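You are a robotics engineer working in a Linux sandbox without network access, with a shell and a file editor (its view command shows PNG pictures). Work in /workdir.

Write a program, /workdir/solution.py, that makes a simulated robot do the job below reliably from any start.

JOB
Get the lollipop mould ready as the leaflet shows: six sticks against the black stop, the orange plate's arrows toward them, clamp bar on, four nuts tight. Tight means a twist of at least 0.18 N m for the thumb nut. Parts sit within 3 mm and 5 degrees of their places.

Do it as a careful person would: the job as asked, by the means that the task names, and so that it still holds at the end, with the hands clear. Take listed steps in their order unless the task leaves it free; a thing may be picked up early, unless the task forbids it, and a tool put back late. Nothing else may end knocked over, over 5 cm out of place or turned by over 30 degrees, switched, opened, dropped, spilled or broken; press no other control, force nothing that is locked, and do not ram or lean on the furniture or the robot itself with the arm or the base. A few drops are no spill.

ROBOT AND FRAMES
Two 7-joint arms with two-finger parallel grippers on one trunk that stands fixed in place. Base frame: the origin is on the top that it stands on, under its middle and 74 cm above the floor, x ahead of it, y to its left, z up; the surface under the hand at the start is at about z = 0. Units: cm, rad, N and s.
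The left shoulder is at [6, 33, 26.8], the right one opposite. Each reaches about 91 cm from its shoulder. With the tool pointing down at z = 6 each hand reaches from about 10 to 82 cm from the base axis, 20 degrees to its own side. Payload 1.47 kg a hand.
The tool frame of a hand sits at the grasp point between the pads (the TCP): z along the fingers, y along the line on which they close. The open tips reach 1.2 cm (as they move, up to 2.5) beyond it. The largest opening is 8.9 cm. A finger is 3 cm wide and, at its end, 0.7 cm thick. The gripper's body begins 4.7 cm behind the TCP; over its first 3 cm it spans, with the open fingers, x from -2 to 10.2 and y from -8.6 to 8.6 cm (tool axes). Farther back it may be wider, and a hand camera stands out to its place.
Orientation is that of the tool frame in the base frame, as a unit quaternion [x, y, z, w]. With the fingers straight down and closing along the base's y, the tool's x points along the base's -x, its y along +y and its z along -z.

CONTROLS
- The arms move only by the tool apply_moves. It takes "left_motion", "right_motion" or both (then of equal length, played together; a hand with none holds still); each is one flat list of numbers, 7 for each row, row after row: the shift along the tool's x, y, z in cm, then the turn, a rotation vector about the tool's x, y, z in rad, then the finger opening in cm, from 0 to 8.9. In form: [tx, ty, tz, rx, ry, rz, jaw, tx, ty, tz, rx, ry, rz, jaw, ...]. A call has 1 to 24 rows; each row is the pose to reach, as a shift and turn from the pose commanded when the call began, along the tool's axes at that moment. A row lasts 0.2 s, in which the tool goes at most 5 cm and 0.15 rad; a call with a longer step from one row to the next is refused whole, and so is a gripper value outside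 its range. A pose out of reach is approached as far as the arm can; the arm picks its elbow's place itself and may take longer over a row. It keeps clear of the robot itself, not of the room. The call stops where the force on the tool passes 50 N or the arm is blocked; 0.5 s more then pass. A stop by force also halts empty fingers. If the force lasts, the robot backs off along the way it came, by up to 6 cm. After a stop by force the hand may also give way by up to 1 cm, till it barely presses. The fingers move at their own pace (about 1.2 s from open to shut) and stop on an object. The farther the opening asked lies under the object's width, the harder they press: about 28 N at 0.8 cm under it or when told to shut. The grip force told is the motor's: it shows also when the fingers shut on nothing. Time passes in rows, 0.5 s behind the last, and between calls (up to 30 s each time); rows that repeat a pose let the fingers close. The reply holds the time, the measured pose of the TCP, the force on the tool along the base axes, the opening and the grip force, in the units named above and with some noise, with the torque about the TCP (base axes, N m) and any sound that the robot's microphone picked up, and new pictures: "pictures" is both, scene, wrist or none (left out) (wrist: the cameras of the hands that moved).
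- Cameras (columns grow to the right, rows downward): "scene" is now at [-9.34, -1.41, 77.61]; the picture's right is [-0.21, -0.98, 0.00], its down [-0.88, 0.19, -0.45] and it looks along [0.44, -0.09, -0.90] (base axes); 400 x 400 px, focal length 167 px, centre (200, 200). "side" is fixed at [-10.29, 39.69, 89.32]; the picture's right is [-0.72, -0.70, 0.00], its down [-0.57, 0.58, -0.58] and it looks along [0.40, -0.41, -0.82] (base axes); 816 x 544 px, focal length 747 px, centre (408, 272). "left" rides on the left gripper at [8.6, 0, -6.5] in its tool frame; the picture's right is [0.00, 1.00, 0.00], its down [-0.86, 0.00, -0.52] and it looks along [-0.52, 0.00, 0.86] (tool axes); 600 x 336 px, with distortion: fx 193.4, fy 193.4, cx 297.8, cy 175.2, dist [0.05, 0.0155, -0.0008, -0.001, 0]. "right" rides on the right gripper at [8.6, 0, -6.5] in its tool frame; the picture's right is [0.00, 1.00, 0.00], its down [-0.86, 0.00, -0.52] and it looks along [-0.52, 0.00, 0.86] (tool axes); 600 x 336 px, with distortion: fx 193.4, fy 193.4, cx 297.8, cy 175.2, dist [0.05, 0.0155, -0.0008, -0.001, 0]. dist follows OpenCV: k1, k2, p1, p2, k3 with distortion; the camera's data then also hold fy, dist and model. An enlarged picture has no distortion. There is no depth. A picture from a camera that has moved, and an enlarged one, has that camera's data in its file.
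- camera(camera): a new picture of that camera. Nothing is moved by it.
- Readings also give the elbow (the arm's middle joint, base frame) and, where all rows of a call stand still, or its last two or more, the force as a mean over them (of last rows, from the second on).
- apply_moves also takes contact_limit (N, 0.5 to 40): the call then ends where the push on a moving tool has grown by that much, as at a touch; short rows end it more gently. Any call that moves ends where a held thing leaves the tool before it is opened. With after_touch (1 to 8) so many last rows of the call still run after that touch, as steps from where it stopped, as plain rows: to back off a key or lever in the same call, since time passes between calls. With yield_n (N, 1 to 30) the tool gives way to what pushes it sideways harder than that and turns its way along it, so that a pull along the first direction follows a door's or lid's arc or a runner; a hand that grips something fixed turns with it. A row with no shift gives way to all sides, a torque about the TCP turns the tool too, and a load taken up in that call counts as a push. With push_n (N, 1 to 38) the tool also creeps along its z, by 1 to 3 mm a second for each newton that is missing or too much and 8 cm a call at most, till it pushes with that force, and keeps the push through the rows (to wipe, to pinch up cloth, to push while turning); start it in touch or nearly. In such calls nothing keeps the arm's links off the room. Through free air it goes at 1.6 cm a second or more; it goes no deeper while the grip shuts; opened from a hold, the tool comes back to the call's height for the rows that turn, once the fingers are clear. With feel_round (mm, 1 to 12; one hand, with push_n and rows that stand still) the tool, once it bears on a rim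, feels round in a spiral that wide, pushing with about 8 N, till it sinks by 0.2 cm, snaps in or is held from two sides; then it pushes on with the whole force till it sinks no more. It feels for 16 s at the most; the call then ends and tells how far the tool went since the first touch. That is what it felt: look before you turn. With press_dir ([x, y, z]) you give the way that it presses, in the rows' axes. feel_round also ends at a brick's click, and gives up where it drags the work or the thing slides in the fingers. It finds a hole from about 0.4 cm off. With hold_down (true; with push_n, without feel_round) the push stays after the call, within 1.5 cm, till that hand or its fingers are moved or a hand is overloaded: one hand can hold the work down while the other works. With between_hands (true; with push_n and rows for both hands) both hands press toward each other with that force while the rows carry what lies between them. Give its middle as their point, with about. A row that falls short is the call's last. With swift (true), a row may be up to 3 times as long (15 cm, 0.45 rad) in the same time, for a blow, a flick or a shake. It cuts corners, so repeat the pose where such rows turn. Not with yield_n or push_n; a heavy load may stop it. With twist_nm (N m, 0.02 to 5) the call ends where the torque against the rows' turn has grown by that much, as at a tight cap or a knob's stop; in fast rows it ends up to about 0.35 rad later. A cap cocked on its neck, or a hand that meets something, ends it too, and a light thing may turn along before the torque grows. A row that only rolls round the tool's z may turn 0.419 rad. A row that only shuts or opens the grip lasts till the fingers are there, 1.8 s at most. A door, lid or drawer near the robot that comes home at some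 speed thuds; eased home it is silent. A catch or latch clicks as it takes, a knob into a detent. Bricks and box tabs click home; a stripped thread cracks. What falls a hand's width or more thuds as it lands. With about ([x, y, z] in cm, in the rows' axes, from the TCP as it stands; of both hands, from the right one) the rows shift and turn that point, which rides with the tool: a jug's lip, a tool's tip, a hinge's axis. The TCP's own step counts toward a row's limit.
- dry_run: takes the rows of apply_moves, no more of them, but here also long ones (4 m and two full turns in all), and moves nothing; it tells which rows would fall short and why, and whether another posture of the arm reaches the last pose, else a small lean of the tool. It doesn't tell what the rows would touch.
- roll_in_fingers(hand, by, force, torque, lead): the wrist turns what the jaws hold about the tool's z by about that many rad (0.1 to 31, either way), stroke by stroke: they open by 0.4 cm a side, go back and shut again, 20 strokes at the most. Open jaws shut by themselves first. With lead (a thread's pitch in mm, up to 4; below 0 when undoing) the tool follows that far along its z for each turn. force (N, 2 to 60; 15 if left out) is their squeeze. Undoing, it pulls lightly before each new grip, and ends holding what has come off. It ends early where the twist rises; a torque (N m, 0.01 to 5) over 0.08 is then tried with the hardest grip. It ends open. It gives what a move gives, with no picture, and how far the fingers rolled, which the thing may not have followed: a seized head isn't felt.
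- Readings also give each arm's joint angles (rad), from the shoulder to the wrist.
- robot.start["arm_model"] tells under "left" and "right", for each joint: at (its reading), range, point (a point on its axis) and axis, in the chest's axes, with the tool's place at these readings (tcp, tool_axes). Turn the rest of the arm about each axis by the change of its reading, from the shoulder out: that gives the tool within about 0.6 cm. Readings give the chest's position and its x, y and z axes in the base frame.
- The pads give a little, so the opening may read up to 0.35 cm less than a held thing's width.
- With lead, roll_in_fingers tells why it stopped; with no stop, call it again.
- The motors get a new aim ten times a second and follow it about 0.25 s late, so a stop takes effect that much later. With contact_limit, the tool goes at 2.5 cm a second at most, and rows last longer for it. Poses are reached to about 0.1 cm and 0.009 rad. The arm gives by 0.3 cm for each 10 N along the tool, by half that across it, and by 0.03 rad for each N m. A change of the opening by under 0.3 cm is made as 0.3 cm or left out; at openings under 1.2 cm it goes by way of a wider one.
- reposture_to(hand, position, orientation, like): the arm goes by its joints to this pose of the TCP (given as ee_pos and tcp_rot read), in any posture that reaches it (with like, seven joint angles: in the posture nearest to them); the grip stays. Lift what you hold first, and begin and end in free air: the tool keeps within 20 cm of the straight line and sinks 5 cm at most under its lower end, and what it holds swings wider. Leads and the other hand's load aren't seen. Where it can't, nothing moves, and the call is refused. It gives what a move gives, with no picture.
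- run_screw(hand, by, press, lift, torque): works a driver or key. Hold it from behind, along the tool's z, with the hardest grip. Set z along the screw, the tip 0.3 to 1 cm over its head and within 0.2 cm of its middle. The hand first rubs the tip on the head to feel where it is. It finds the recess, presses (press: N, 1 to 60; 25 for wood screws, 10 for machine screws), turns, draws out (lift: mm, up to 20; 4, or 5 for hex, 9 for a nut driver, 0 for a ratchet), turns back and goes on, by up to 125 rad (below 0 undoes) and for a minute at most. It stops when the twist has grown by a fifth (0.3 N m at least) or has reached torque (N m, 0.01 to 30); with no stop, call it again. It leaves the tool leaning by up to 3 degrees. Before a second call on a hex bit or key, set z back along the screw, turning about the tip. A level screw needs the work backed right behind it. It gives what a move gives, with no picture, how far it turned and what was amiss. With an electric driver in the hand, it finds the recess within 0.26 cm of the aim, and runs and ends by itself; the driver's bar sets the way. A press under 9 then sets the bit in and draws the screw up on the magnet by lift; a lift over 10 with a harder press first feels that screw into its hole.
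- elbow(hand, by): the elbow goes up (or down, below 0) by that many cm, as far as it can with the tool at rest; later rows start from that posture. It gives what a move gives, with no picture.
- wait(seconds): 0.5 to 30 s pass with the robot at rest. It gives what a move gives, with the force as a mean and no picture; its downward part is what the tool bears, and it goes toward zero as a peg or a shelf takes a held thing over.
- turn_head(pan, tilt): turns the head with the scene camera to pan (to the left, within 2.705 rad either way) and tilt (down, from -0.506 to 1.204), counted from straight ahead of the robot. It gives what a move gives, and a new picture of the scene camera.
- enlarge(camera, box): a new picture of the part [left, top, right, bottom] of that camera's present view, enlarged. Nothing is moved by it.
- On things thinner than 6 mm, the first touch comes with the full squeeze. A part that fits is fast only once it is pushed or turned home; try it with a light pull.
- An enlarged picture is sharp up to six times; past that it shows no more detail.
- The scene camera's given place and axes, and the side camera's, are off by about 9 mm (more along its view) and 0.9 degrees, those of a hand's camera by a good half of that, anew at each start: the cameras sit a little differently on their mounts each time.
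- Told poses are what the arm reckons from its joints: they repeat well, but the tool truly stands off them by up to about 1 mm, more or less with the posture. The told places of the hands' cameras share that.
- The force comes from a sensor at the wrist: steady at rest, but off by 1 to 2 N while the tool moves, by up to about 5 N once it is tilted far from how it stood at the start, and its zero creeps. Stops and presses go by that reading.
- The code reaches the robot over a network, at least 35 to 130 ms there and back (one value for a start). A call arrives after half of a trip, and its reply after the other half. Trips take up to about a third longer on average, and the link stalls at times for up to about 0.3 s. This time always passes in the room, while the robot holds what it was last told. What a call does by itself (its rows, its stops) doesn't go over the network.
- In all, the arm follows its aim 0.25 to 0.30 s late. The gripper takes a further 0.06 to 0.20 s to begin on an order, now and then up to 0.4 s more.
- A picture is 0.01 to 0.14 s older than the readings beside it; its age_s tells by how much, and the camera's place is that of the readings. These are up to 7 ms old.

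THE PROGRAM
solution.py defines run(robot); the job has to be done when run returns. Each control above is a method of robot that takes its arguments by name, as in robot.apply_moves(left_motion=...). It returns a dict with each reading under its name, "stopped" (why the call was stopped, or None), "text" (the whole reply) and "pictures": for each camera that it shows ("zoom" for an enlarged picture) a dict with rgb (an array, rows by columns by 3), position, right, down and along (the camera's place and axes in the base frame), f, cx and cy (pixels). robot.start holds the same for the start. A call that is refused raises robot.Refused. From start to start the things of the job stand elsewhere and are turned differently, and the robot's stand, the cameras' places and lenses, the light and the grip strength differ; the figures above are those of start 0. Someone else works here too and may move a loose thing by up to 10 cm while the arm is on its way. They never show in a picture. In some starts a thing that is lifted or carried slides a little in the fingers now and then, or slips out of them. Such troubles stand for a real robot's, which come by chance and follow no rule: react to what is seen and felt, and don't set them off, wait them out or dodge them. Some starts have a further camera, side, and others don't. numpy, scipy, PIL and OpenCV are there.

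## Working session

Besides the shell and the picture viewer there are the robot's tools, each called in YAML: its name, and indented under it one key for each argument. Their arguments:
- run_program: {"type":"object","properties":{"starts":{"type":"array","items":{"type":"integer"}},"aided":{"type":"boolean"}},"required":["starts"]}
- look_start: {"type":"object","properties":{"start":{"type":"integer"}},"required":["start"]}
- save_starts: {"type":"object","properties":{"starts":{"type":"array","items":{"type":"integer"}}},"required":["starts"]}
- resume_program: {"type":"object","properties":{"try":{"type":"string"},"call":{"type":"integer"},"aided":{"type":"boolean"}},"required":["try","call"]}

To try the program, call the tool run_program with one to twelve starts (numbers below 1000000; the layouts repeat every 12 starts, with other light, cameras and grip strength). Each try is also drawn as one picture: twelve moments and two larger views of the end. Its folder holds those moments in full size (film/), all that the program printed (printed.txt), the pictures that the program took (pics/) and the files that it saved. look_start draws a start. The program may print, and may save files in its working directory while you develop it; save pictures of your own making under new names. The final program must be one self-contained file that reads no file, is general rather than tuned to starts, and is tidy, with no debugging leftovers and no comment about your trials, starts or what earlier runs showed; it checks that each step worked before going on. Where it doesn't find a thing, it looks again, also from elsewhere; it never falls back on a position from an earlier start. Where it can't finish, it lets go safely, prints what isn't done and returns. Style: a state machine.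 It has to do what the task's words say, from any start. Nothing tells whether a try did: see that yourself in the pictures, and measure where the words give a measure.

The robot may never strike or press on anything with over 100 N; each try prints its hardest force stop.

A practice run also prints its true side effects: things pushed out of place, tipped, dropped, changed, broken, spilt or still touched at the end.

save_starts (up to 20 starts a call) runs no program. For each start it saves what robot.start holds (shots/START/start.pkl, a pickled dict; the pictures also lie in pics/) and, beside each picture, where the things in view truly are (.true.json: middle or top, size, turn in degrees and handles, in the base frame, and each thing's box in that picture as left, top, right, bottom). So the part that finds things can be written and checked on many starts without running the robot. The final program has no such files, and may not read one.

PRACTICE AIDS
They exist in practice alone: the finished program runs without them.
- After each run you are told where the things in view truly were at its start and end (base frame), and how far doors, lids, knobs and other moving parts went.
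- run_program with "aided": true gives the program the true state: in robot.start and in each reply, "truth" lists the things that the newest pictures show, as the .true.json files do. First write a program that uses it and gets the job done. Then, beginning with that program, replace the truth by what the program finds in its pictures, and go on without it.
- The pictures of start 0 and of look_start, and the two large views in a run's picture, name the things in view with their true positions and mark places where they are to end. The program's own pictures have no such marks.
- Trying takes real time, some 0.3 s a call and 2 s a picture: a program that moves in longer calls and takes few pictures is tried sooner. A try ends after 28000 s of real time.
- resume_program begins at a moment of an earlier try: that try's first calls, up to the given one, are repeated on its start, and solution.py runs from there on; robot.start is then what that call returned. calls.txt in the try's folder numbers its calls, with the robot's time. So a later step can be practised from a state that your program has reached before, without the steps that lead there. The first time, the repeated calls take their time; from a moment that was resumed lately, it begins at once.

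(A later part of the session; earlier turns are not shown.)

run_program:
  starts: [0]
  aided: true

```text
start 0: the program ran to its end; ended at 13 s after 17 calls; force stops 0; side effects: none; picture: runs/002_start0/film.png
truly, at the start (base frame, cm): lollipop mould base middle [18.7, -8.5, 2.0], turned -91.0 degrees; lollipop stick middle [32.4, 24.1, 1.9], turned -80.0 degrees; lollipop stick middle [33.0, 20.5, 1.9], turned -80.0 degrees; lollipop stick middle [33.7, 17.0, 1.9], turned -80.0 degrees; lollipop stick middle [34.3, 13.5, 1.9], turned -80.0 degrees; lollipop stick middle [34.9, 9.9, 1.9], turned -80.0 degrees; lollipop stick middle [35.6, 6.4, 1.9], turned -80.0 degrees; mould top plate middle [31.6, -43.6, 1.9], turned -114.0 degrees; clamp bar middle [24.3, -40.3, 1.8], turned -114.0 degrees; thumb nut middle [30.4, 30.5, 0.8], turned -100.0 degrees; thumb nut middle [16.9, 14.9, 0.8], turned -102.0 degrees; thumb nut middle [19.2, 9.8, 0.8], turned -81.0 degrees; thumb nut middle [35.3, -2.0, 0.8], turned -116.0 degrees; mould leaflet middle [52.0, -7.2, 13.3], turned -90.0 degrees; stick rest middle [34.0, 15.2, 1.1], turned -80.0 degrees; cocoa butter tub middle [63.5, 23.5, 4.8], turned -90.0 degrees
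truly, at the end (base frame, cm): lollipop mould base middle [18.7, -8.5, 2.0], turned -91.0 degrees; lollipop stick middle [32.4, 24.1, 1.9], turned -80.0 degrees; lollipop stick middle [33.0, 20.5, 1.9], turned -80.0 degrees; lollipop stick middle [33.7, 17.0, 1.9], turned -80.0 degrees; lollipop stick middle [34.3, 13.5, 1.9], turned -80.0 degrees; lollipop stick middle [34.9, 9.9, 1.9], turned -80.0 degrees; lollipop stick middle [35.6, 6.4, 1.9], turned -80.0 degrees; mould top plate middle [31.6, -43.6, 1.9], turned -114.0 degrees; clamp bar middle [24.3, -40.3, 1.8], turned -114.0 degrees; thumb nut middle [30.4, 30.5, 0.8], turned -100.0 degrees; thumb nut middle [16.9, 14.9, 0.8], turned -102.0 degrees; thumb nut middle [19.2, 9.8, 0.8], turned -81.0 degrees; thumb nut middle [35.3, -2.0, 0.8], turned -116.0 degrees; stick rest middle [34.0, 15.2, 1.1], turned -80.0 degrees; mould leaflet middle [52.0, -7.2, 13.3], turned -90.0 degrees; cocoa butter tub middle [63.5, 23.5, 4.8], turned -90.0 degrees
name": "thumb nut", "centre": [16.9, 14.9, 0.8], "size": [2.6, 2.6, 1.5], "yaw": -102.0, "tilt": 0, "foot_top_z": [0.0, 1.5]}, {"name": "thumb nut", "centre": [19.2, 9.8, 0.8], "size": [2.6, 2.6, 1.5], "yaw": -81.0, "tilt": 0, "foot_top_z": [0.0, 1.5]}, {"name": "thumb nut", "centre": [35.3, -2.0, 0.8], "size": [2.6, 2.6, 1.5], "yaw": -116.0, "tilt": 0, "foot_top_z": [0.0, 1.5]}, {"name": "mould leaflet", "centre": [52.0, -7.2, 13.3], "size": [42.0, 19.3, 26.5], "yaw": -90.0, "tilt": 0, "foot_top_z": [0.0, 26.5]}, {"name": "stick rest", "centre": [34.0, 15.2, 1.1], "size": [22.0, 8.0, 2.1], "yaw": -80.0, "tilt": 0, "foot_top_z": [0.0, 2.1]}, {"name": "cocoa butter tub", "centre": [63.5, 23.5, 4.8], "size": [14.8, 14.8, 9.6], "yaw": -90.0, "tilt": 0, "foot_top_z": [0.0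, 9.6]}]
right [ 36. -40.  25.] [36.01, -40.07, 25.06] None
time: 2.6
left_ee_pos: [39.46, 24.05, 34.01]
left_tcp_rot: [0.001, 1.0, -0.001, 0.0]
left_contact_force: [-0.2, -0.2, 0.0]
left_wrist_torque: [0.03, -0.03, 0.0]
left_grip_width: 8.88
left_grip_force: 0.0
left_joint angles: [1.339, -0.696, -0.747, 2.122, -0.449, 1.569, -2.421]
left_elbow: [5.79, 49.19, 51.81]
right_ee_pos: [36.01, -40.07, 25.06]
right_tcp_rot: [0.001, 1.0, 0.001, 0.001]
right_contact_force: [0.1, 0.2, 0.0]
right_wrist_torque: [-0.04, 0.03, 0.0]
right_grip_width: 8.88
right_grip_force: 0.2
right_joint angles: [0.398, -0.675, -0.511, 2.487, -0.323, 1.278, -3.06]
right_elbow: [-6.59, -41.11, 52.48]
right joints allow a turn about the tool's z of: [6.283, -1.047]
chest position: [-0.01, 0.01, 26.8]
chest axes: [[1.0, -0.0001, 0.0], [0.0001, 1.0, 0.0], [0.0, 0.0, 1.0]]
head pan, tilt: [-0.209, 1.11]
left [36. 35. 30.] [35.93, 35.07, 30.04] None
4.00 times; it has an f, cx and cy of its own
{'position': array([-9.34, -1.42, 77.61]), 'right': array([-0.2072, -0.9783,  0.    ]), 'down': array([-0.876 ,  0.1855, -0.4451]), 'along': array([ 0.4355, -0.0922, -0.8955]), 'f': 666.5, 'cx': 280.0, 'cy': 420.0, 'age_s': 0.03, 'rgb': (400, 400, 3)}
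right [ 30. -42.  12.] [30.08, -41.97, 12.0] None
{'position': array([ 21.33, -41.88,  18.45]), 'right': array([0.0019, 1.    , 0.0011]), 'down': array([ 0.8563, -0.0022,  0.5163]), 'along': array([ 0.5163, -0.    , -0.8563]), 'f': 297.4, 'cx': 296.5, 'cy': 257.1, 'age_s': 0.027, 'rgb': (332, 600, 3)}
right [28.  -8.5 20. ] [27.92, -8.44, 20.07] None
right [24.  -8.5 12. ] [24.02, -8.51, 12.04] None
right [36. -7. 22.] [36.04, -6.96, 22.08] None
left [34. 18. 12.] [33.93, 18.07, 12.03] None
```

```bash
cd /workdir && ls -R runs | head -70; head -c 900 runs/002_start0/printed.txt; echo; cat runs/002_start0/calls.txt
```

```text
runs:
002_start0

runs/002_start0:
calls.txt
film
film.png
pics
printed.txt
solution.py

runs/002_start0/film:
00_0s.png
01_0s.png
02_6s.png
03_6s.png
04_6s.png
05_6s.png
06_11s.png
07_11s.png
08_11s.png
09_11s.png
10_13s.png
11_13s.png

runs/002_start0/pics:
000_left.json
000_left.png
000_right.json
000_right.png
000_scene.json
000_scene.png
000_side.json
000_side.png
003_zoom.json
003_zoom.png
004_zoom.json
004_zoom.png
005_zoom.json
005_zoom.png
006_zoom.json
006_zoom.png
007_right.json
007_right.png
009_zoom.json
009_zoom.png
011_right.json
011_right.png
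012_zoom.json
012_zoom.png
013_zoom.json
013_zoom.png
014_zoom.json
014_zoom.png
015_right.json
015_right.png
017_zoom.json
017_zoom.png
018_left.json
018_left.png
019_zoom.json
019_zoom.png
/workdir/runs/002_start0 ['.link', 'solution.py', 'printed.txt', 'pics']
['Refused', 'start']
[{"name": "lollipop mould base", "centre": [18.7, -8.5, 2.0], "size": [29.0, 13.4, 3.9], "yaw": -91.0, "tilt": 0, "foot_top_z": [0.0, 3.9]}, {"name": "lollipop stick", "centre": [32.4, 24.1, 1.9], "size": [0.5, 0.5, 10.0], "yaw": -80.0, "tilt": 90, "foot_top_z": [1.6, 2.3]}, {"name": "lollipop stick", "centre": [33.0, 20.5, 1.9], "size": [0.5, 0.5, 10.0], "yaw": -80.0, "tilt": 90, "foot_top_z": [1.6, 2.3]}, {"name": "lollipop stick", "centre": [33.7, 17.0, 1.9], "size": [0.5, 0.5, 10.0], "yaw": -80.0, "tilt": 90, "foot_top_z": [1.6, 2.3]}, {"name": "lollipop stick", "centre": [34.3, 13.5, 1.9], "size": [0.5, 0.5, 10.0], "yaw": -80.0, "tilt": 90, "foot_top_z": [1.6, 2.3]}, {"name": "lollipop stick", "centre": [34.9, 9.9, 1.9], "size": [0.5, 0.5, 10.0], "yaw": -80.0, "tilt": 90, "foot_top_z": [1.6
1 2.6 s apply_moves
2 4.0 s apply_moves
3 4.0 s enlarge
4 4.1 s enlarge
5 4.1 s enlarge
6 4.2 s enlarge
7 5.6 s apply_moves
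8 5.7 s enlarge
9 8.1 s apply_moves
10 9.3 s apply_moves
11 9.3 s enlarge
12 9.4 s enlarge
13 9.4 s enlarge
14 10.9 s apply_moves
15 11.0 s enlarge
16 13.0 s apply_moves
17 13.1 s enlarge
```

View /workdir/runs/002_start0/pics/004_zoom.png

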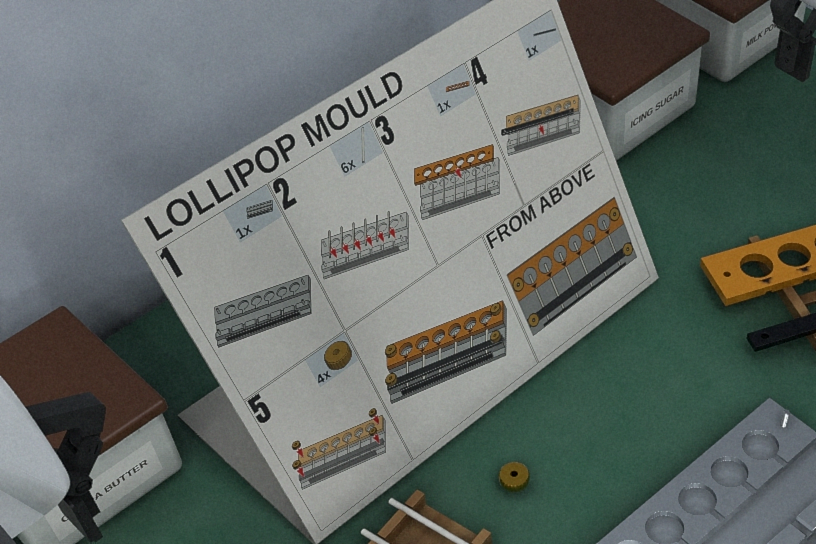

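View /workdir/runs/002_start0/pics/005_zoom.png

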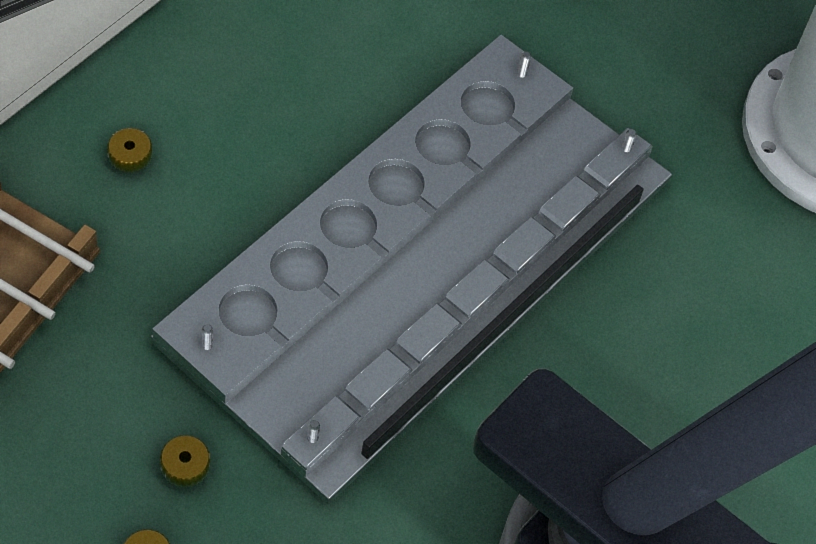

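View /workdir/runs/002_start0/pics/009_zoom.png

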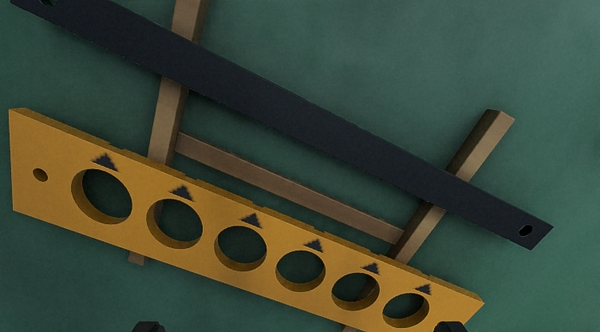

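View /workdir/runs/002_start0/pics/012_zoom.png

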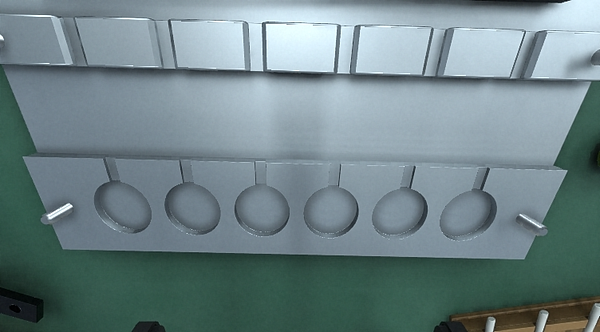

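View /workdir/runs/002_start0/pics/013_zoom.png

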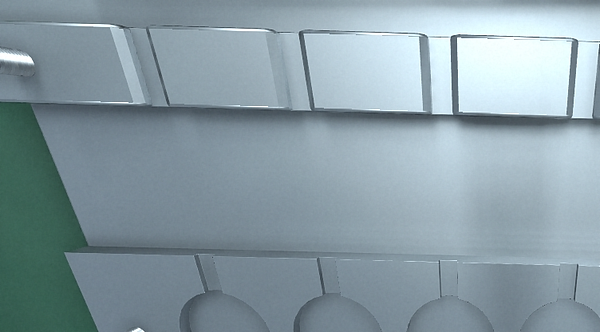

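View /workdir/runs/002_start0/pics/017_zoom.png

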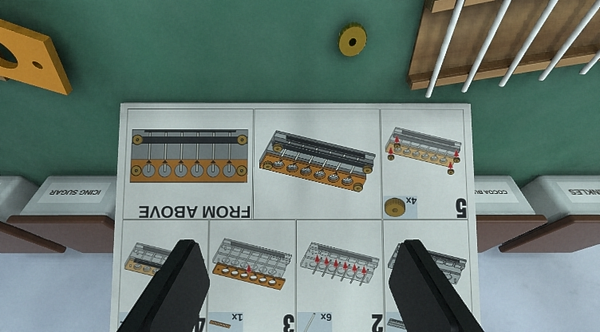

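View /workdir/runs/002_start0/pics/019_zoom.png

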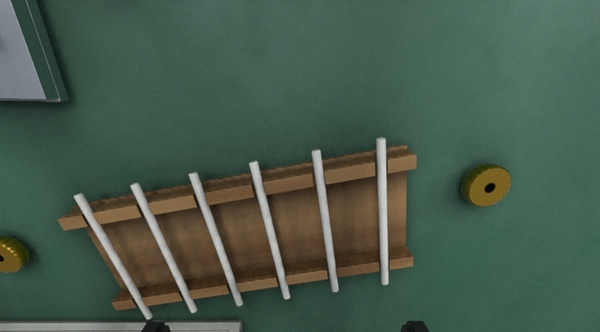

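```bash
cd /workdir && cat > dev/xlib.py <<'E'
import numpy as np, os, pickle, json
from scipy.spatial.transform import Rotation as Rot
def down(yaw, pitch=0, roll=0):
    return Rot.from_euler('z', yaw) * Rot.from_quat([0,1,0,0]) * Rot.from_euler('y',pitch)* Rot.from_euler('x',roll)
LOG=[]
def save():
    pickle.dump(LOG,open('log.pkl','wb'))
class Arm:
    def __init__(s, robot, hand):
        s.r=robot; s.h=hand
        s.p=np.array(robot.start[hand+'_ee_pos'],float); s.R=Rot.from_quat(robot.start[hand+'_tcp_rot']); s.jaw=8.9
        s.rep=robot.start
    def go(s,p,R=None,jaw=None,step=4,**kw):
        p=np.array(p,float); R=s.R if R is None else R; jaw=s.jaw if jaw is None else jaw
        d=s.R.inv().apply(p-s.p); rv=(s.R.inv()*R).as_rotvec()
        n=int(max(1,np.ceil(np.linalg.norm(d)/step),np.ceil(np.linalg.norm(rv)/0.14)))
        rows=[]
        for i in range(1,n+1): rows+=list(d*i/n)+list(rv*i/n)+[jaw]
        rep=s.r.apply_moves(**{s.h+'_motion':[float(x) for x in rows]},**kw)
        s.p=p;s.R=R;s.jaw=jaw;s.rep=rep
        m=np.array(rep[s.h+'_ee_pos']); Rm=Rot.from_quat(rep[s.h+'_tcp_rot'])
        print(s.h,np.round(p,2),'err',np.round(m-p,2),np.round((Rm*R.inv()).as_rotvec(),4),rep['stopped'],rep[s.h+'_contact_force'],rep[s.h+'_grip_width'],rep[s.h+'_joint angles'])
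        if rep['stopped']: s.p=m; s.R=Rm; print(rep['text'])
        return rep
    def look(s,target,dist,yaw,pitch=0,roll=0):
        R=down(yaw,pitch,roll)
        cam=np.array(target)-dist*R.apply([-0.5165,0,0.8562])
        return s.go(cam-R.apply([8.6,0,-6.5]),R)
    def zoom(s,box,tag=''):
        rep=s.r.enlarge(camera=s.h,box=[int(b) for b in box])
        LOG.append(dict(tag=tag,hand=s.h,pic=rep['pictures']['zoom'],box=box,rep={k:v for k,v in s.rep.items() if k not in('pictures',)}))
        return rep
    def cam(s,tag=''):
        rep=s.r.camera(camera=s.h)
        LOG.append(dict(tag=tag,hand=s.h,pic=rep['pictures'][s.h],box=None,rep={k:v for k,v in s.rep.items() if k not in('pictures',)}))
        return rep
E
cat dev/xlib.py > solution.py; cat >> solution.py <<'E'
def run(robot):
    L=Arm(robot,'left'); R=Arm(robot,'right')
    rep=R.go([36,-7,22],down(0,-0.45))
    rep=R.zoom([175,105,295,190],'leaf')
    print({k:v for k,v in rep.items() if k!='pictures'})
    R.zoom([255,105,375,190],'leaf')
    c=np.array([18.7,-8.5,1.7])
    R.go([30,-8.5,16],down(0))
    for yaw,pitch,roll,dist in [(0,0.3,0,17),(0.7,0,0,20),(1.57,0.0,0,22),(2.3,0.2,0,20),(3.14,0.0,0,18),(3.14,0.5,0,18),(3.14,0.2,0.4,18),(3.14,0.2,-0.4,18)]:
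        R.look(c,dist,yaw,pitch,roll)
        R.zoom([100,63,500,287],'base')
        R.zoom([100,100,300,250],'base')
        R.zoom([300,100,500,250],'base')
        R.zoom([200,40,400,190],'base')
        R.zoom([200,150,400,300],'base')
    save()
    L.go([28,22,12],down(0))
    for jaw in (8.9,6,3,2,1.2,0):
        L.go([22,22,4],jaw=jaw); L.go([22,22,4]); L.go([22,22,4])
        rep=L.go([22,22,0.5],step=0.2,contact_limit=4)
        L.go([22,22,4])
        L.zoom([150,168,450,336],'fingers')
    save()
E
```

```text
(no output)
```

run_program:
  starts: [0]

```text
start 0: the program ran to its end; ended at 59 s after 89 calls; force stops 0; side effects: none; picture: runs/003_start0/film.png
truly, at the start (base frame, cm): lollipop mould base middle [18.7, -8.5, 2.0], turned -91.0 degrees; lollipop stick middle [32.4, 24.1, 1.9], turned -80.0 degrees; lollipop stick middle [33.0, 20.5, 1.9], turned -80.0 degrees; lollipop stick middle [33.7, 17.0, 1.9], turned -80.0 degrees; lollipop stick middle [34.3, 13.5, 1.9], turned -80.0 degrees; lollipop stick middle [34.9, 9.9, 1.9], turned -80.0 degrees; lollipop stick middle [35.6, 6.4, 1.9], turned -80.0 degrees; mould top plate middle [31.6, -43.6, 1.9], turned -114.0 degrees; clamp bar middle [24.3, -40.3, 1.8], turned -114.0 degrees; thumb nut middle [30.4, 30.5, 0.8], turned -100.0 degrees; thumb nut middle [16.9, 14.9, 0.8], turned -102.0 degrees; thumb nut middle [19.2, 9.8, 0.8], turned -81.0 degrees; thumb nut middle [35.3, -2.0, 0.8], turned -116.0 degrees; mould leaflet middle [52.0, -7.2, 13.3], turned -90.0 degrees; stick rest middle [34.0, 15.2, 1.1], turned -80.0 degrees; cocoa butter tub middle [63.5, 23.5, 4.8], turned -90.0 degrees
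truly, at the end (base frame, cm): lollipop mould base middle [18.7, -8.5, 2.0], turned -91.0 degrees; lollipop stick middle [32.4, 24.1, 1.9], turned -80.0 degrees; lollipop stick middle [33.0, 20.5, 1.9], turned -80.0 degrees; lollipop stick middle [33.7, 17.0, 1.9], turned -80.0 degrees; lollipop stick middle [34.3, 13.5, 1.9], turned -80.0 degrees; lollipop stick middle [34.9, 9.9, 1.9], turned -80.0 degrees; lollipop stick middle [35.6, 6.4, 1.9], turned -80.0 degrees; mould top plate middle [31.6, -43.6, 1.9], turned -114.0 degrees; clamp bar middle [24.3, -40.3, 1.8], turned -114.0 degrees; thumb nut middle [30.4, 30.5, 0.8], turned -100.0 degrees; thumb nut middle [16.9, 14.9, 0.8], turned -102.0 degrees; thumb nut middle [19.2, 9.8, 0.8], turned -81.0 degrees; thumb nut middle [35.3, -2.0, 0.8], turned -116.0 degrees; stick rest middle [34.0, 15.2, 1.1], turned -80.0 degrees; mould leaflet middle [52.0, -7.2, 13.3], turned -90.0 degrees; plate rest middle [27.9, -42.0, 0.7], turned -114.0 degrees
t_wrist_torque: [-0.03, -0.01, 0.0]
right_grip_width: 8.88
right_grip_force: 0.1
right_joint angles: [3.06, -2.012, -1.105, 2.231, -1.222, 2.468, -3.061]
right_elbow: [33.79, -30.59, 16.4]
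left joints allow a turn about the tool's z of: [1.222, -2.443]
chest position: [-0.01, 0.01, 26.8]
chest axes: [[1.0, 0.0, 0.0], [0.0, 1.0, 0.0], [0.0, 0.0, 1.0]]
head pan, tilt: [-0.209, 1.11]
stopped in row 10 (left hand): the force on the tool changed by as much as was asked; the commanded pose now lies on the row's line, as far along as the tool got
left [22. 22.  4.] err [-0.09  0.    0.01] [0. 0. 0.] None [-0.5, -0.5, 0.5] 1.2 [1.33, -1.012, -1.182, 3.122, -1.173, 1.018, -1.833]
left [22. 22.  4.] err [ 0.   -0.01  0.01] [0. 0. 0.] None [-0.3, -0.4, 0.4] 0.0 [1.333, -1.009, -1.183, 3.119, -1.173, 1.016, -1.831]
left [22. 22.  4.] err [ 0.   -0.01  0.01] [0. 0. 0.] None [-0.3, -0.6, 0.2] 0.0 [1.333, -1.009, -1.183, 3.119, -1.173, 1.016, -1.831]
left [22. 22.  4.] err [ 0.   -0.01  0.01] [0. 0. 0.] None [-0.4, -0.7, 0.3] 0.0 [1.333, -1.009, -1.183, 3.119, -1.173, 1.016, -1.831]
left [22.  22.   0.5] err [-0.04  0.03  1.95] [0. 0. 0.] stopped in row 10 (left hand): the force on the tool changed by as much as was asked; the commanded pose now lies on the row's line, as far along as the tool got [-0.2, 0.5, 1.0] 0.0 [1.377, -0.918, -1.278, 3.115, -1.26, 0.925, -1.796]
time: 58.5
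left_ee_pos: [21.96, 22.03, 2.45]
left_tcp_rot: [0.0, 1.0, -0.001, 0.001]
left_contact_force: [-0.2, 0.5, 1.0]
left_wrist_torque: [-0.02, -0.03, 0.01]
left_grip_width: 0.0
left_grip_force: 23.4
left_joint angles: [1.377, -0.918, -1.278, 3.115, -1.26, 0.925, -1.796]
left_elbow: [6.59, 55.9, 45.81]
right_ee_pos: [20.51, -6.24, 11.62]
right_tcp_rot: [0.881, -0.422, 0.033, 0.21]
right_contact_force: [0.0, 0.2, -0.3]
right_wrist_torque: [-0.04, 0.01, -0.01]
right_grip_width: 8.88
right_grip_force: 0.0
right_joint angles: [3.06, -2.012, -1.105, 2.231, -1.222, 2.468, -3.061]
right_elbow: [33.79, -30.59, 16.4]
left joints allow a turn about the tool's z of: [1.222, -2.269]
chest position: [-0.01, 0.01, 26.8]
chest axes: [[1.0, 0.0, 0.0], [0.0, 1.0, 0.0], [0.0, 0.0, 1.0]]
head pan, tilt: [-0.209, 1.11]
stopped in row 10 (left hand): the force on the tool changed by as much as was asked; the commanded pose now lies on the row's line, as far along as the tool got
left [22. 22.  4.] err [ 0.06 -0.03  0.01] [-0.002 -0.002  0.   ] None [0.0, -0.6, 0.3] 0.0 [1.328, -1.0, -1.176, 3.119, -1.166, 1.005, -1.836]
```

```bash
cd /workdir && grep -E "^(left|right) \[|^\{" runs/003_start0/printed.txt | cut -c1-330; ls runs/003_start0 runs/003_start0/pics | grep -v json | tr '\n' ' '
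```

```text
right [36. -7. 22.] err [ 0.03 -0.03  0.04] [-0.0019  0.0003 -0.0004] None [0.3, 0.7, 0.2] 8.88 [0.513, -0.459, 0.321, 2.606, -0.295, 0.686, -2.117]
{'stopped': None, 'text': '3.93 times; it has an f, cx and cy of its own', '3.93 times; it has an f, cx and cy of its own': ''}
right [30.  -8.5 16. ] err [-0.03 -0.02  0.02] [ 0.004 -0.002  0.002] None [0.0, 0.2, 0.1] 8.88 [0.661, -0.347, 0.133, 2.594, 0.059, 0.89, -2.395]
right [20.91 -8.5   9.45] err [-0.04 -0.06  0.04] [-0.002  -0.0009  0.0003] None [-0.2, -0.1, 0.1] 8.88 [0.77, -0.241, 0.11, 2.697, 0.323, 0.908, -2.496]
right [17.38 -9.61 12.32] err [-0.04 -0.07 -0.  ] [ 0.0007 -0.0019  0.0042] None [-0.1, 0.0, -0.1] 8.88 [0.942, -0.62, 0.195, 2.901, 0.147, 0.855, -2.84]
right [ 18.7  -11.26  14.04] err [ 0.07  0.   -0.05] [ 0.      0.0057 -0.002 ] None [-0.1, 0.3, -0.2] 8.88 [1.894, -0.988, -0.859, 2.84, -0.74, 1.199, -3.063]
right [18.42 -8.19 12.46] err [-0.12 -0.02  0.07] [-0.001   0.0029 -0.0033] None [-0.3, 0.0, -0.2] 8.88 [2.955, -2.026, -1.052, 2.604, -1.351, 2.419, -3.063]
right [19.4  -8.5  10.61] err [-1.11  0.28  1.93] [-0.0848 -0.1919 -0.8408] None [0.0, 0.2, 0.0] 8.88 [2.957, -2.018, -1.054, 2.604, -1.351, 2.417, -3.06]
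right [15.04 -8.49  9.85] err [1.5  2.33 1.62] [-0.0178 -0.0415 -0.8455] None [0.2, 0.0, 0.1] 8.88 [3.067, -1.145, -1.356, 2.445, -1.094, 1.922, -3.058]
right [ 17.75 -11.97   9.88] err [-2.11  1.47  1.74] [-0.0125 -0.0359 -0.842 ] None [0.0, 0.4, -0.1] 8.88 [2.595, -1.496, -1.019, 3.005, -1.384, 1.855, -3.06]
right [17.76 -5.03  9.88] err [ 2.78 -1.19  1.76] [ 0.0206 -0.05   -0.8399] None [0.0, 0.2, -0.4] 8.88 [3.061, -2.014, -1.105, 2.227, -1.222, 2.47, -3.061]
left [28. 22. 12.] err [-0.11  0.03 -0.04] [0.    0.002 0.   ] None [0.2, -0.3, 0.5] 8.88 [1.162, -0.867, -0.768, 2.911, -0.66, 1.044, -2.166]
left [22. 22.  4.] err [-0.06  0.02  0.  ] [0.002 0.002 0.   ] None [0.1, -0.7, 0.3] 8.88 [1.094, -0.745, -0.841, 3.157, -0.855, 0.737, -2.03]
left [22. 22.  4.] err [-0.03  0.    0.03] [0. 0. 0.] None [0.1, -0.3, 0.3] 8.88 [1.093, -0.747, -0.843, 3.159, -0.855, 0.737, -2.032]
left [22. 22.  4.] err [-0.03  0.    0.03] [0. 0. 0.] None [-0.2, -0.4, 0.2] 8.88 [1.093, -0.747, -0.843, 3.157, -0.855, 0.737, -2.032]
left [22.  22.   0.5] err [0.   0.02 0.72] [0. 0. 0.] stopped in row 16 (left hand): the force on the tool changed by as much as was asked; the commanded pose now lies on the row's line, as far along as the tool got [0.5, -0.3, 0.7] 8.88 [1.459, -0.913, -1.403, 3.098, -1.37, 0.922, -1.737]
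left [22. 22.  4.] err [-0.04  0.04  0.04] [0. 0. 0.] None [0.3, -0.5, 0.3] 8.88 [1.347, -1.042, -1.203, 3.117, -1.189, 1.051, -1.82]
left [22. 22.  4.] err [-0.04  0.04  0.03] [0. 0. 0.] None [0.4, -0.5, 0.3] 6.01 [1.349, -1.04, -1.203, 3.115, -1.189, 1.051, -1.82]
left [22. 22.  4.] err [-0.04  0.04  0.03] [0. 0. 0.] None [0.3, -0.2, 0.3] 6.01 [1.349, -1.04, -1.203, 3.115, -1.189, 1.051, -1.82]
left [22. 22.  4.] err [-0.04  0.04  0.03] [0. 0. 0.] None [0.5, -0.4, 0.4] 6.01 [1.349, -1.04, -1.203, 3.115, -1.189, 1.051, -1.82]
left [22.  22.   0.5] err [-0.02 -0.02  1.64] [0. 0. 0.] stopped in row 12 (left hand): the force on the tool changed by as much as was asked; the commanded pose now lies on the row's line, as far along as the tool got [-0.1, -0.4, 1.5] 6.01 [1.415, -0.948, -1.332, 3.107, -1.307, 0.956, -1.768]
left [22. 22.  4.] err [-0.05  0.1  -0.06] [-0.002  0.     0.   ] None [-0.4, -0.5, 0.5] 6.01 [1.342, -1.038, -1.206, 3.119, -1.196, 1.045, -1.824]
left [22. 22.  4.] err [-0.07  0.06 -0.03] [0. 0. 0.] None [-0.3, -0.4, 0.4] 3.0 [1.346, -1.038, -1.204, 3.117, -1.192, 1.045, -1.82]
left [22. 22.  4.] err [-0.07  0.06 -0.03] [0. 0. 0.] None [-0.4, -0.3, 0.2] 3.0 [1.346, -1.038, -1.204, 3.117, -1.192, 1.045, -1.82]
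left [22. 22.  4.] err [-0.07  0.06 -0.03] [0. 0. 0.] None [-0.4, -0.5, 0.1] 3.0 [1.346, -1.038, -1.204, 3.117, -1.192, 1.045, -1.82]
left [22.  22.   0.5] err [0.01 0.01 2.02] [0. 0. 0.] stopped in row 10 (left hand): the force on the tool changed by as much as was asked; the commanded pose now lies on the row's line, as far along as the tool got [0.2, -0.6, 0.6] 3.0 [1.395, -0.953, -1.297, 3.11, -1.276, 0.962, -1.784]
left [22. 22.  4.] err [-0.03  0.   -0.05] [-0.002 -0.002  0.   ] None [-0.4, -0.4, 0.2] 3.0 [1.344, -1.025, -1.199, 3.119, -1.189, 1.031, -1.822]
left [22. 22.  4.] err [-0.02 -0.01 -0.06] [-0.002 -0.002  0.   ] None [-0.4, -0.4, 0.2] 1.99 [1.346, -1.025, -1.199, 3.117, -1.189, 1.031, -1.822]
left [22. 22.  4.] err [-0.02 -0.01 -0.06] [-0.002 -0.002  0.   ] None [-0.5, -0.1, 0.2] 1.99 [1.346, -1.025, -1.199, 3.117, -1.189, 1.031, -1.822]
left [22. 22.  4.] err [-0.02 -0.01 -0.06] [-0.002 -0.002  0.   ] None [-0.3, -0.3, 0.0] 1.99 [1.346, -1.025, -1.199, 3.117, -1.189, 1.031, -1.822]
left [22.  22.   0.5] err [-0.05  0.01  2.04] [ 0.    -0.002  0.   ] stopped in row 9 (left hand): the force on the tool changed by as much as was asked; the commanded pose now lies on the row's line, as far along as the tool got [0.2, -0.5, 0.7] 1.99 [1.386, -0.944, -1.285, 3.114, -1.267, 0.951, -1.787]
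left [22. 22.  4.] err [-0.02 -0.03 -0.06] [-0.002 -0.002 -0.002] None [-0.2, -0.1, -0.1] 1.99 [1.339, -1.018, -1.192, 3.121, -1.183, 1.023, -1.826]
left [22. 22.  4.] err [-0.04 -0.01  0.04] [-0.002 -0.    -0.   ] None [0.0, -0.4, 0.1] 1.2 [1.339, -1.021, -1.187, 3.119, -1.176, 1.028, -1.827]
left [22. 22.  4.] err [-0.04 -0.01  0.04] [-0.002 -0.    -0.   ] None [0.0, -0.3, 0.2] 1.2 [1.339, -1.021, -1.187, 3.119, -1.176, 1.028, -1.827]
left [22. 22.  4.] err [-0.04 -0.01  0.04] [-0.002 -0.    -0.   ] None [-0.1, -0.2, 0.1] 1.2 [1.339, -1.021, -1.187, 3.119, -1.176, 1.028, -1.827]
left [22.  22.   0.5] err [ 0.05 -0.01  2.04] [-0.002 -0.    -0.   ] stopped in row 10 (left hand): the force on the tool changed by as much as was asked; the commanded pose now lies on the row's line, as far along as the tool got [0.2, -0.6, 0.7] 1.2 [1.384, -0.932, -1.281, 3.112, -1.262, 0.939, -1.791]
left [22. 22.  4.] err [-0.09  0.    0.01] [0. 0. 0.] None [-0.5, -0.5, 0.5] 1.2 [1.33, -1.012, -1.182, 3.122, -1.173, 1.018, -1.833]
left [22. 22.  4.] err [ 0.   -0.01  0.01] [0. 0. 0.] None [-0.3, -0.4, 0.4] 0.0 [1.333, -1.009, -1.183, 3.119, -1.173, 1.016, -1.831]
left [22. 22.  4.] err [ 0.   -0.01  0.01] [0. 0. 0.] None [-0.3, -0.6, 0.2] 0.0 [1.333, -1.009, -1.183, 3.119, -1.173, 1.016, -1.831]
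left [22. 22.  4.] err [ 0.   -0.01  0.01] [0. 0. 0.] None [-0.4, -0.7, 0.3] 0.0 [1.333, -1.009, -1.183, 3.119, -1.173, 1.016, -1.831]
left [22.  22.   0.5] err [-0.04  0.03  1.95] [0. 0. 0.] stopped in row 10 (left hand): the force on the tool changed by as much as was asked; the commanded pose now lies on the row's line, as far along as the tool got [-0.2, 0.5, 1.0] 0.0 [1.377, -0.918, -1.278, 3.115, -1.26, 0.925, -1.796]
left [22. 22.  4.] err [ 0.06 -0.03  0.01] [-0.002 -0.002  0.   ] None [0.0, -0.6, 0.3] 0.0 [1.328, -1.0, -1.176, 3.119, -1.166, 1.005, -1.836]
runs/003_start0: calls.txt film film.png log.pkl pics printed.txt solution.py  runs/003_start0/pics: 000_left.png 000_right.png 000_scene.png 000_side.png 002_zoom.png 003_zoom.png 006_zoom.png 007_zoom.png 008_zoom.png 009_zoom.png 010_zoom.png 013_zoom.png 014_zoom.png 015_zoom.png 016_zoom.png 017_zoom.png 019_zoom.png 020_zoom.png 021_zoom.png 022_zoom.png 023_zoom.png 025_zoom.png 026_zoom.png 027_zoom.png 028_zoom.png 029_zoom.png 032_zoom.png 033_zoom.png 034_zoom.png 035_zoom.png 036_zoom.png 038_zoom.png 039_zoom.png 040_zoom.png 041_zoom.png 042_zoom.png 044_zoom.png 045_zoom.png 046_zoom.png 047_zoom.png 048_zoom.png 051_zoom.png 052_zoom.png 053_zoom.png 054_zoom.png 055_zoom.png 064_zoom.png 071_zoom.png 078_zoom.png 085_zoom.png 092_zoom.png 099_zoom.png 
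```

```bash
cd /workdir && cat > dev/mont.py <<'E'
import sys
from PIL import Image
import numpy as np
def mont(files,cols,out,scale=1):
    ims=[Image.open(f).convert('RGB') if isinstance(f,str) else Image.fromarray(f) for f in files]
    if scale!=1: ims=[i.resize((int(i.width*scale),int(i.height*scale)),Image.LANCZOS) for i in ims]
    w=max(i.width for i in ims);h=max(i.height for i in ims)
    rows=(len(ims)+cols-1)//cols
    M=Image.new('RGB',(w*cols,h*rows))
    for k,i in enumerate(ims): M.paste(i,((k%cols)*w,(k//cols)*h))
    M.save(out)
if __name__=='__main__':
    mont(sys.argv[3:],int(sys.argv[2]),sys.argv[1])
E
cd runs/003_start0/pics; python3 ../../../dev/mont.py /workdir/dev/m1.png 3 002_zoom.png 003_zoom.png 006_zoom.png 007_zoom.png 008_zoom.png 009_zoom.png 013_zoom.png 014_zoom.png 015_zoom.png;  python3 ../../../dev/mont.py /workdir/dev/m2.png 3 019_zoom.png 022_zoom.png 023_zoom.png 025_zoom.png 026_zoom.png 027_zoom.png 044_zoom.png 045_zoom.png 046_zoom.png; python3 ../../../dev/mont.py /workdir/dev/m3.png 3 064_zoom.png 071_zoom.png 078_zoom.png 085_zoom.png 092_zoom.png 099_zoom.png
```

```text
(no output)
```

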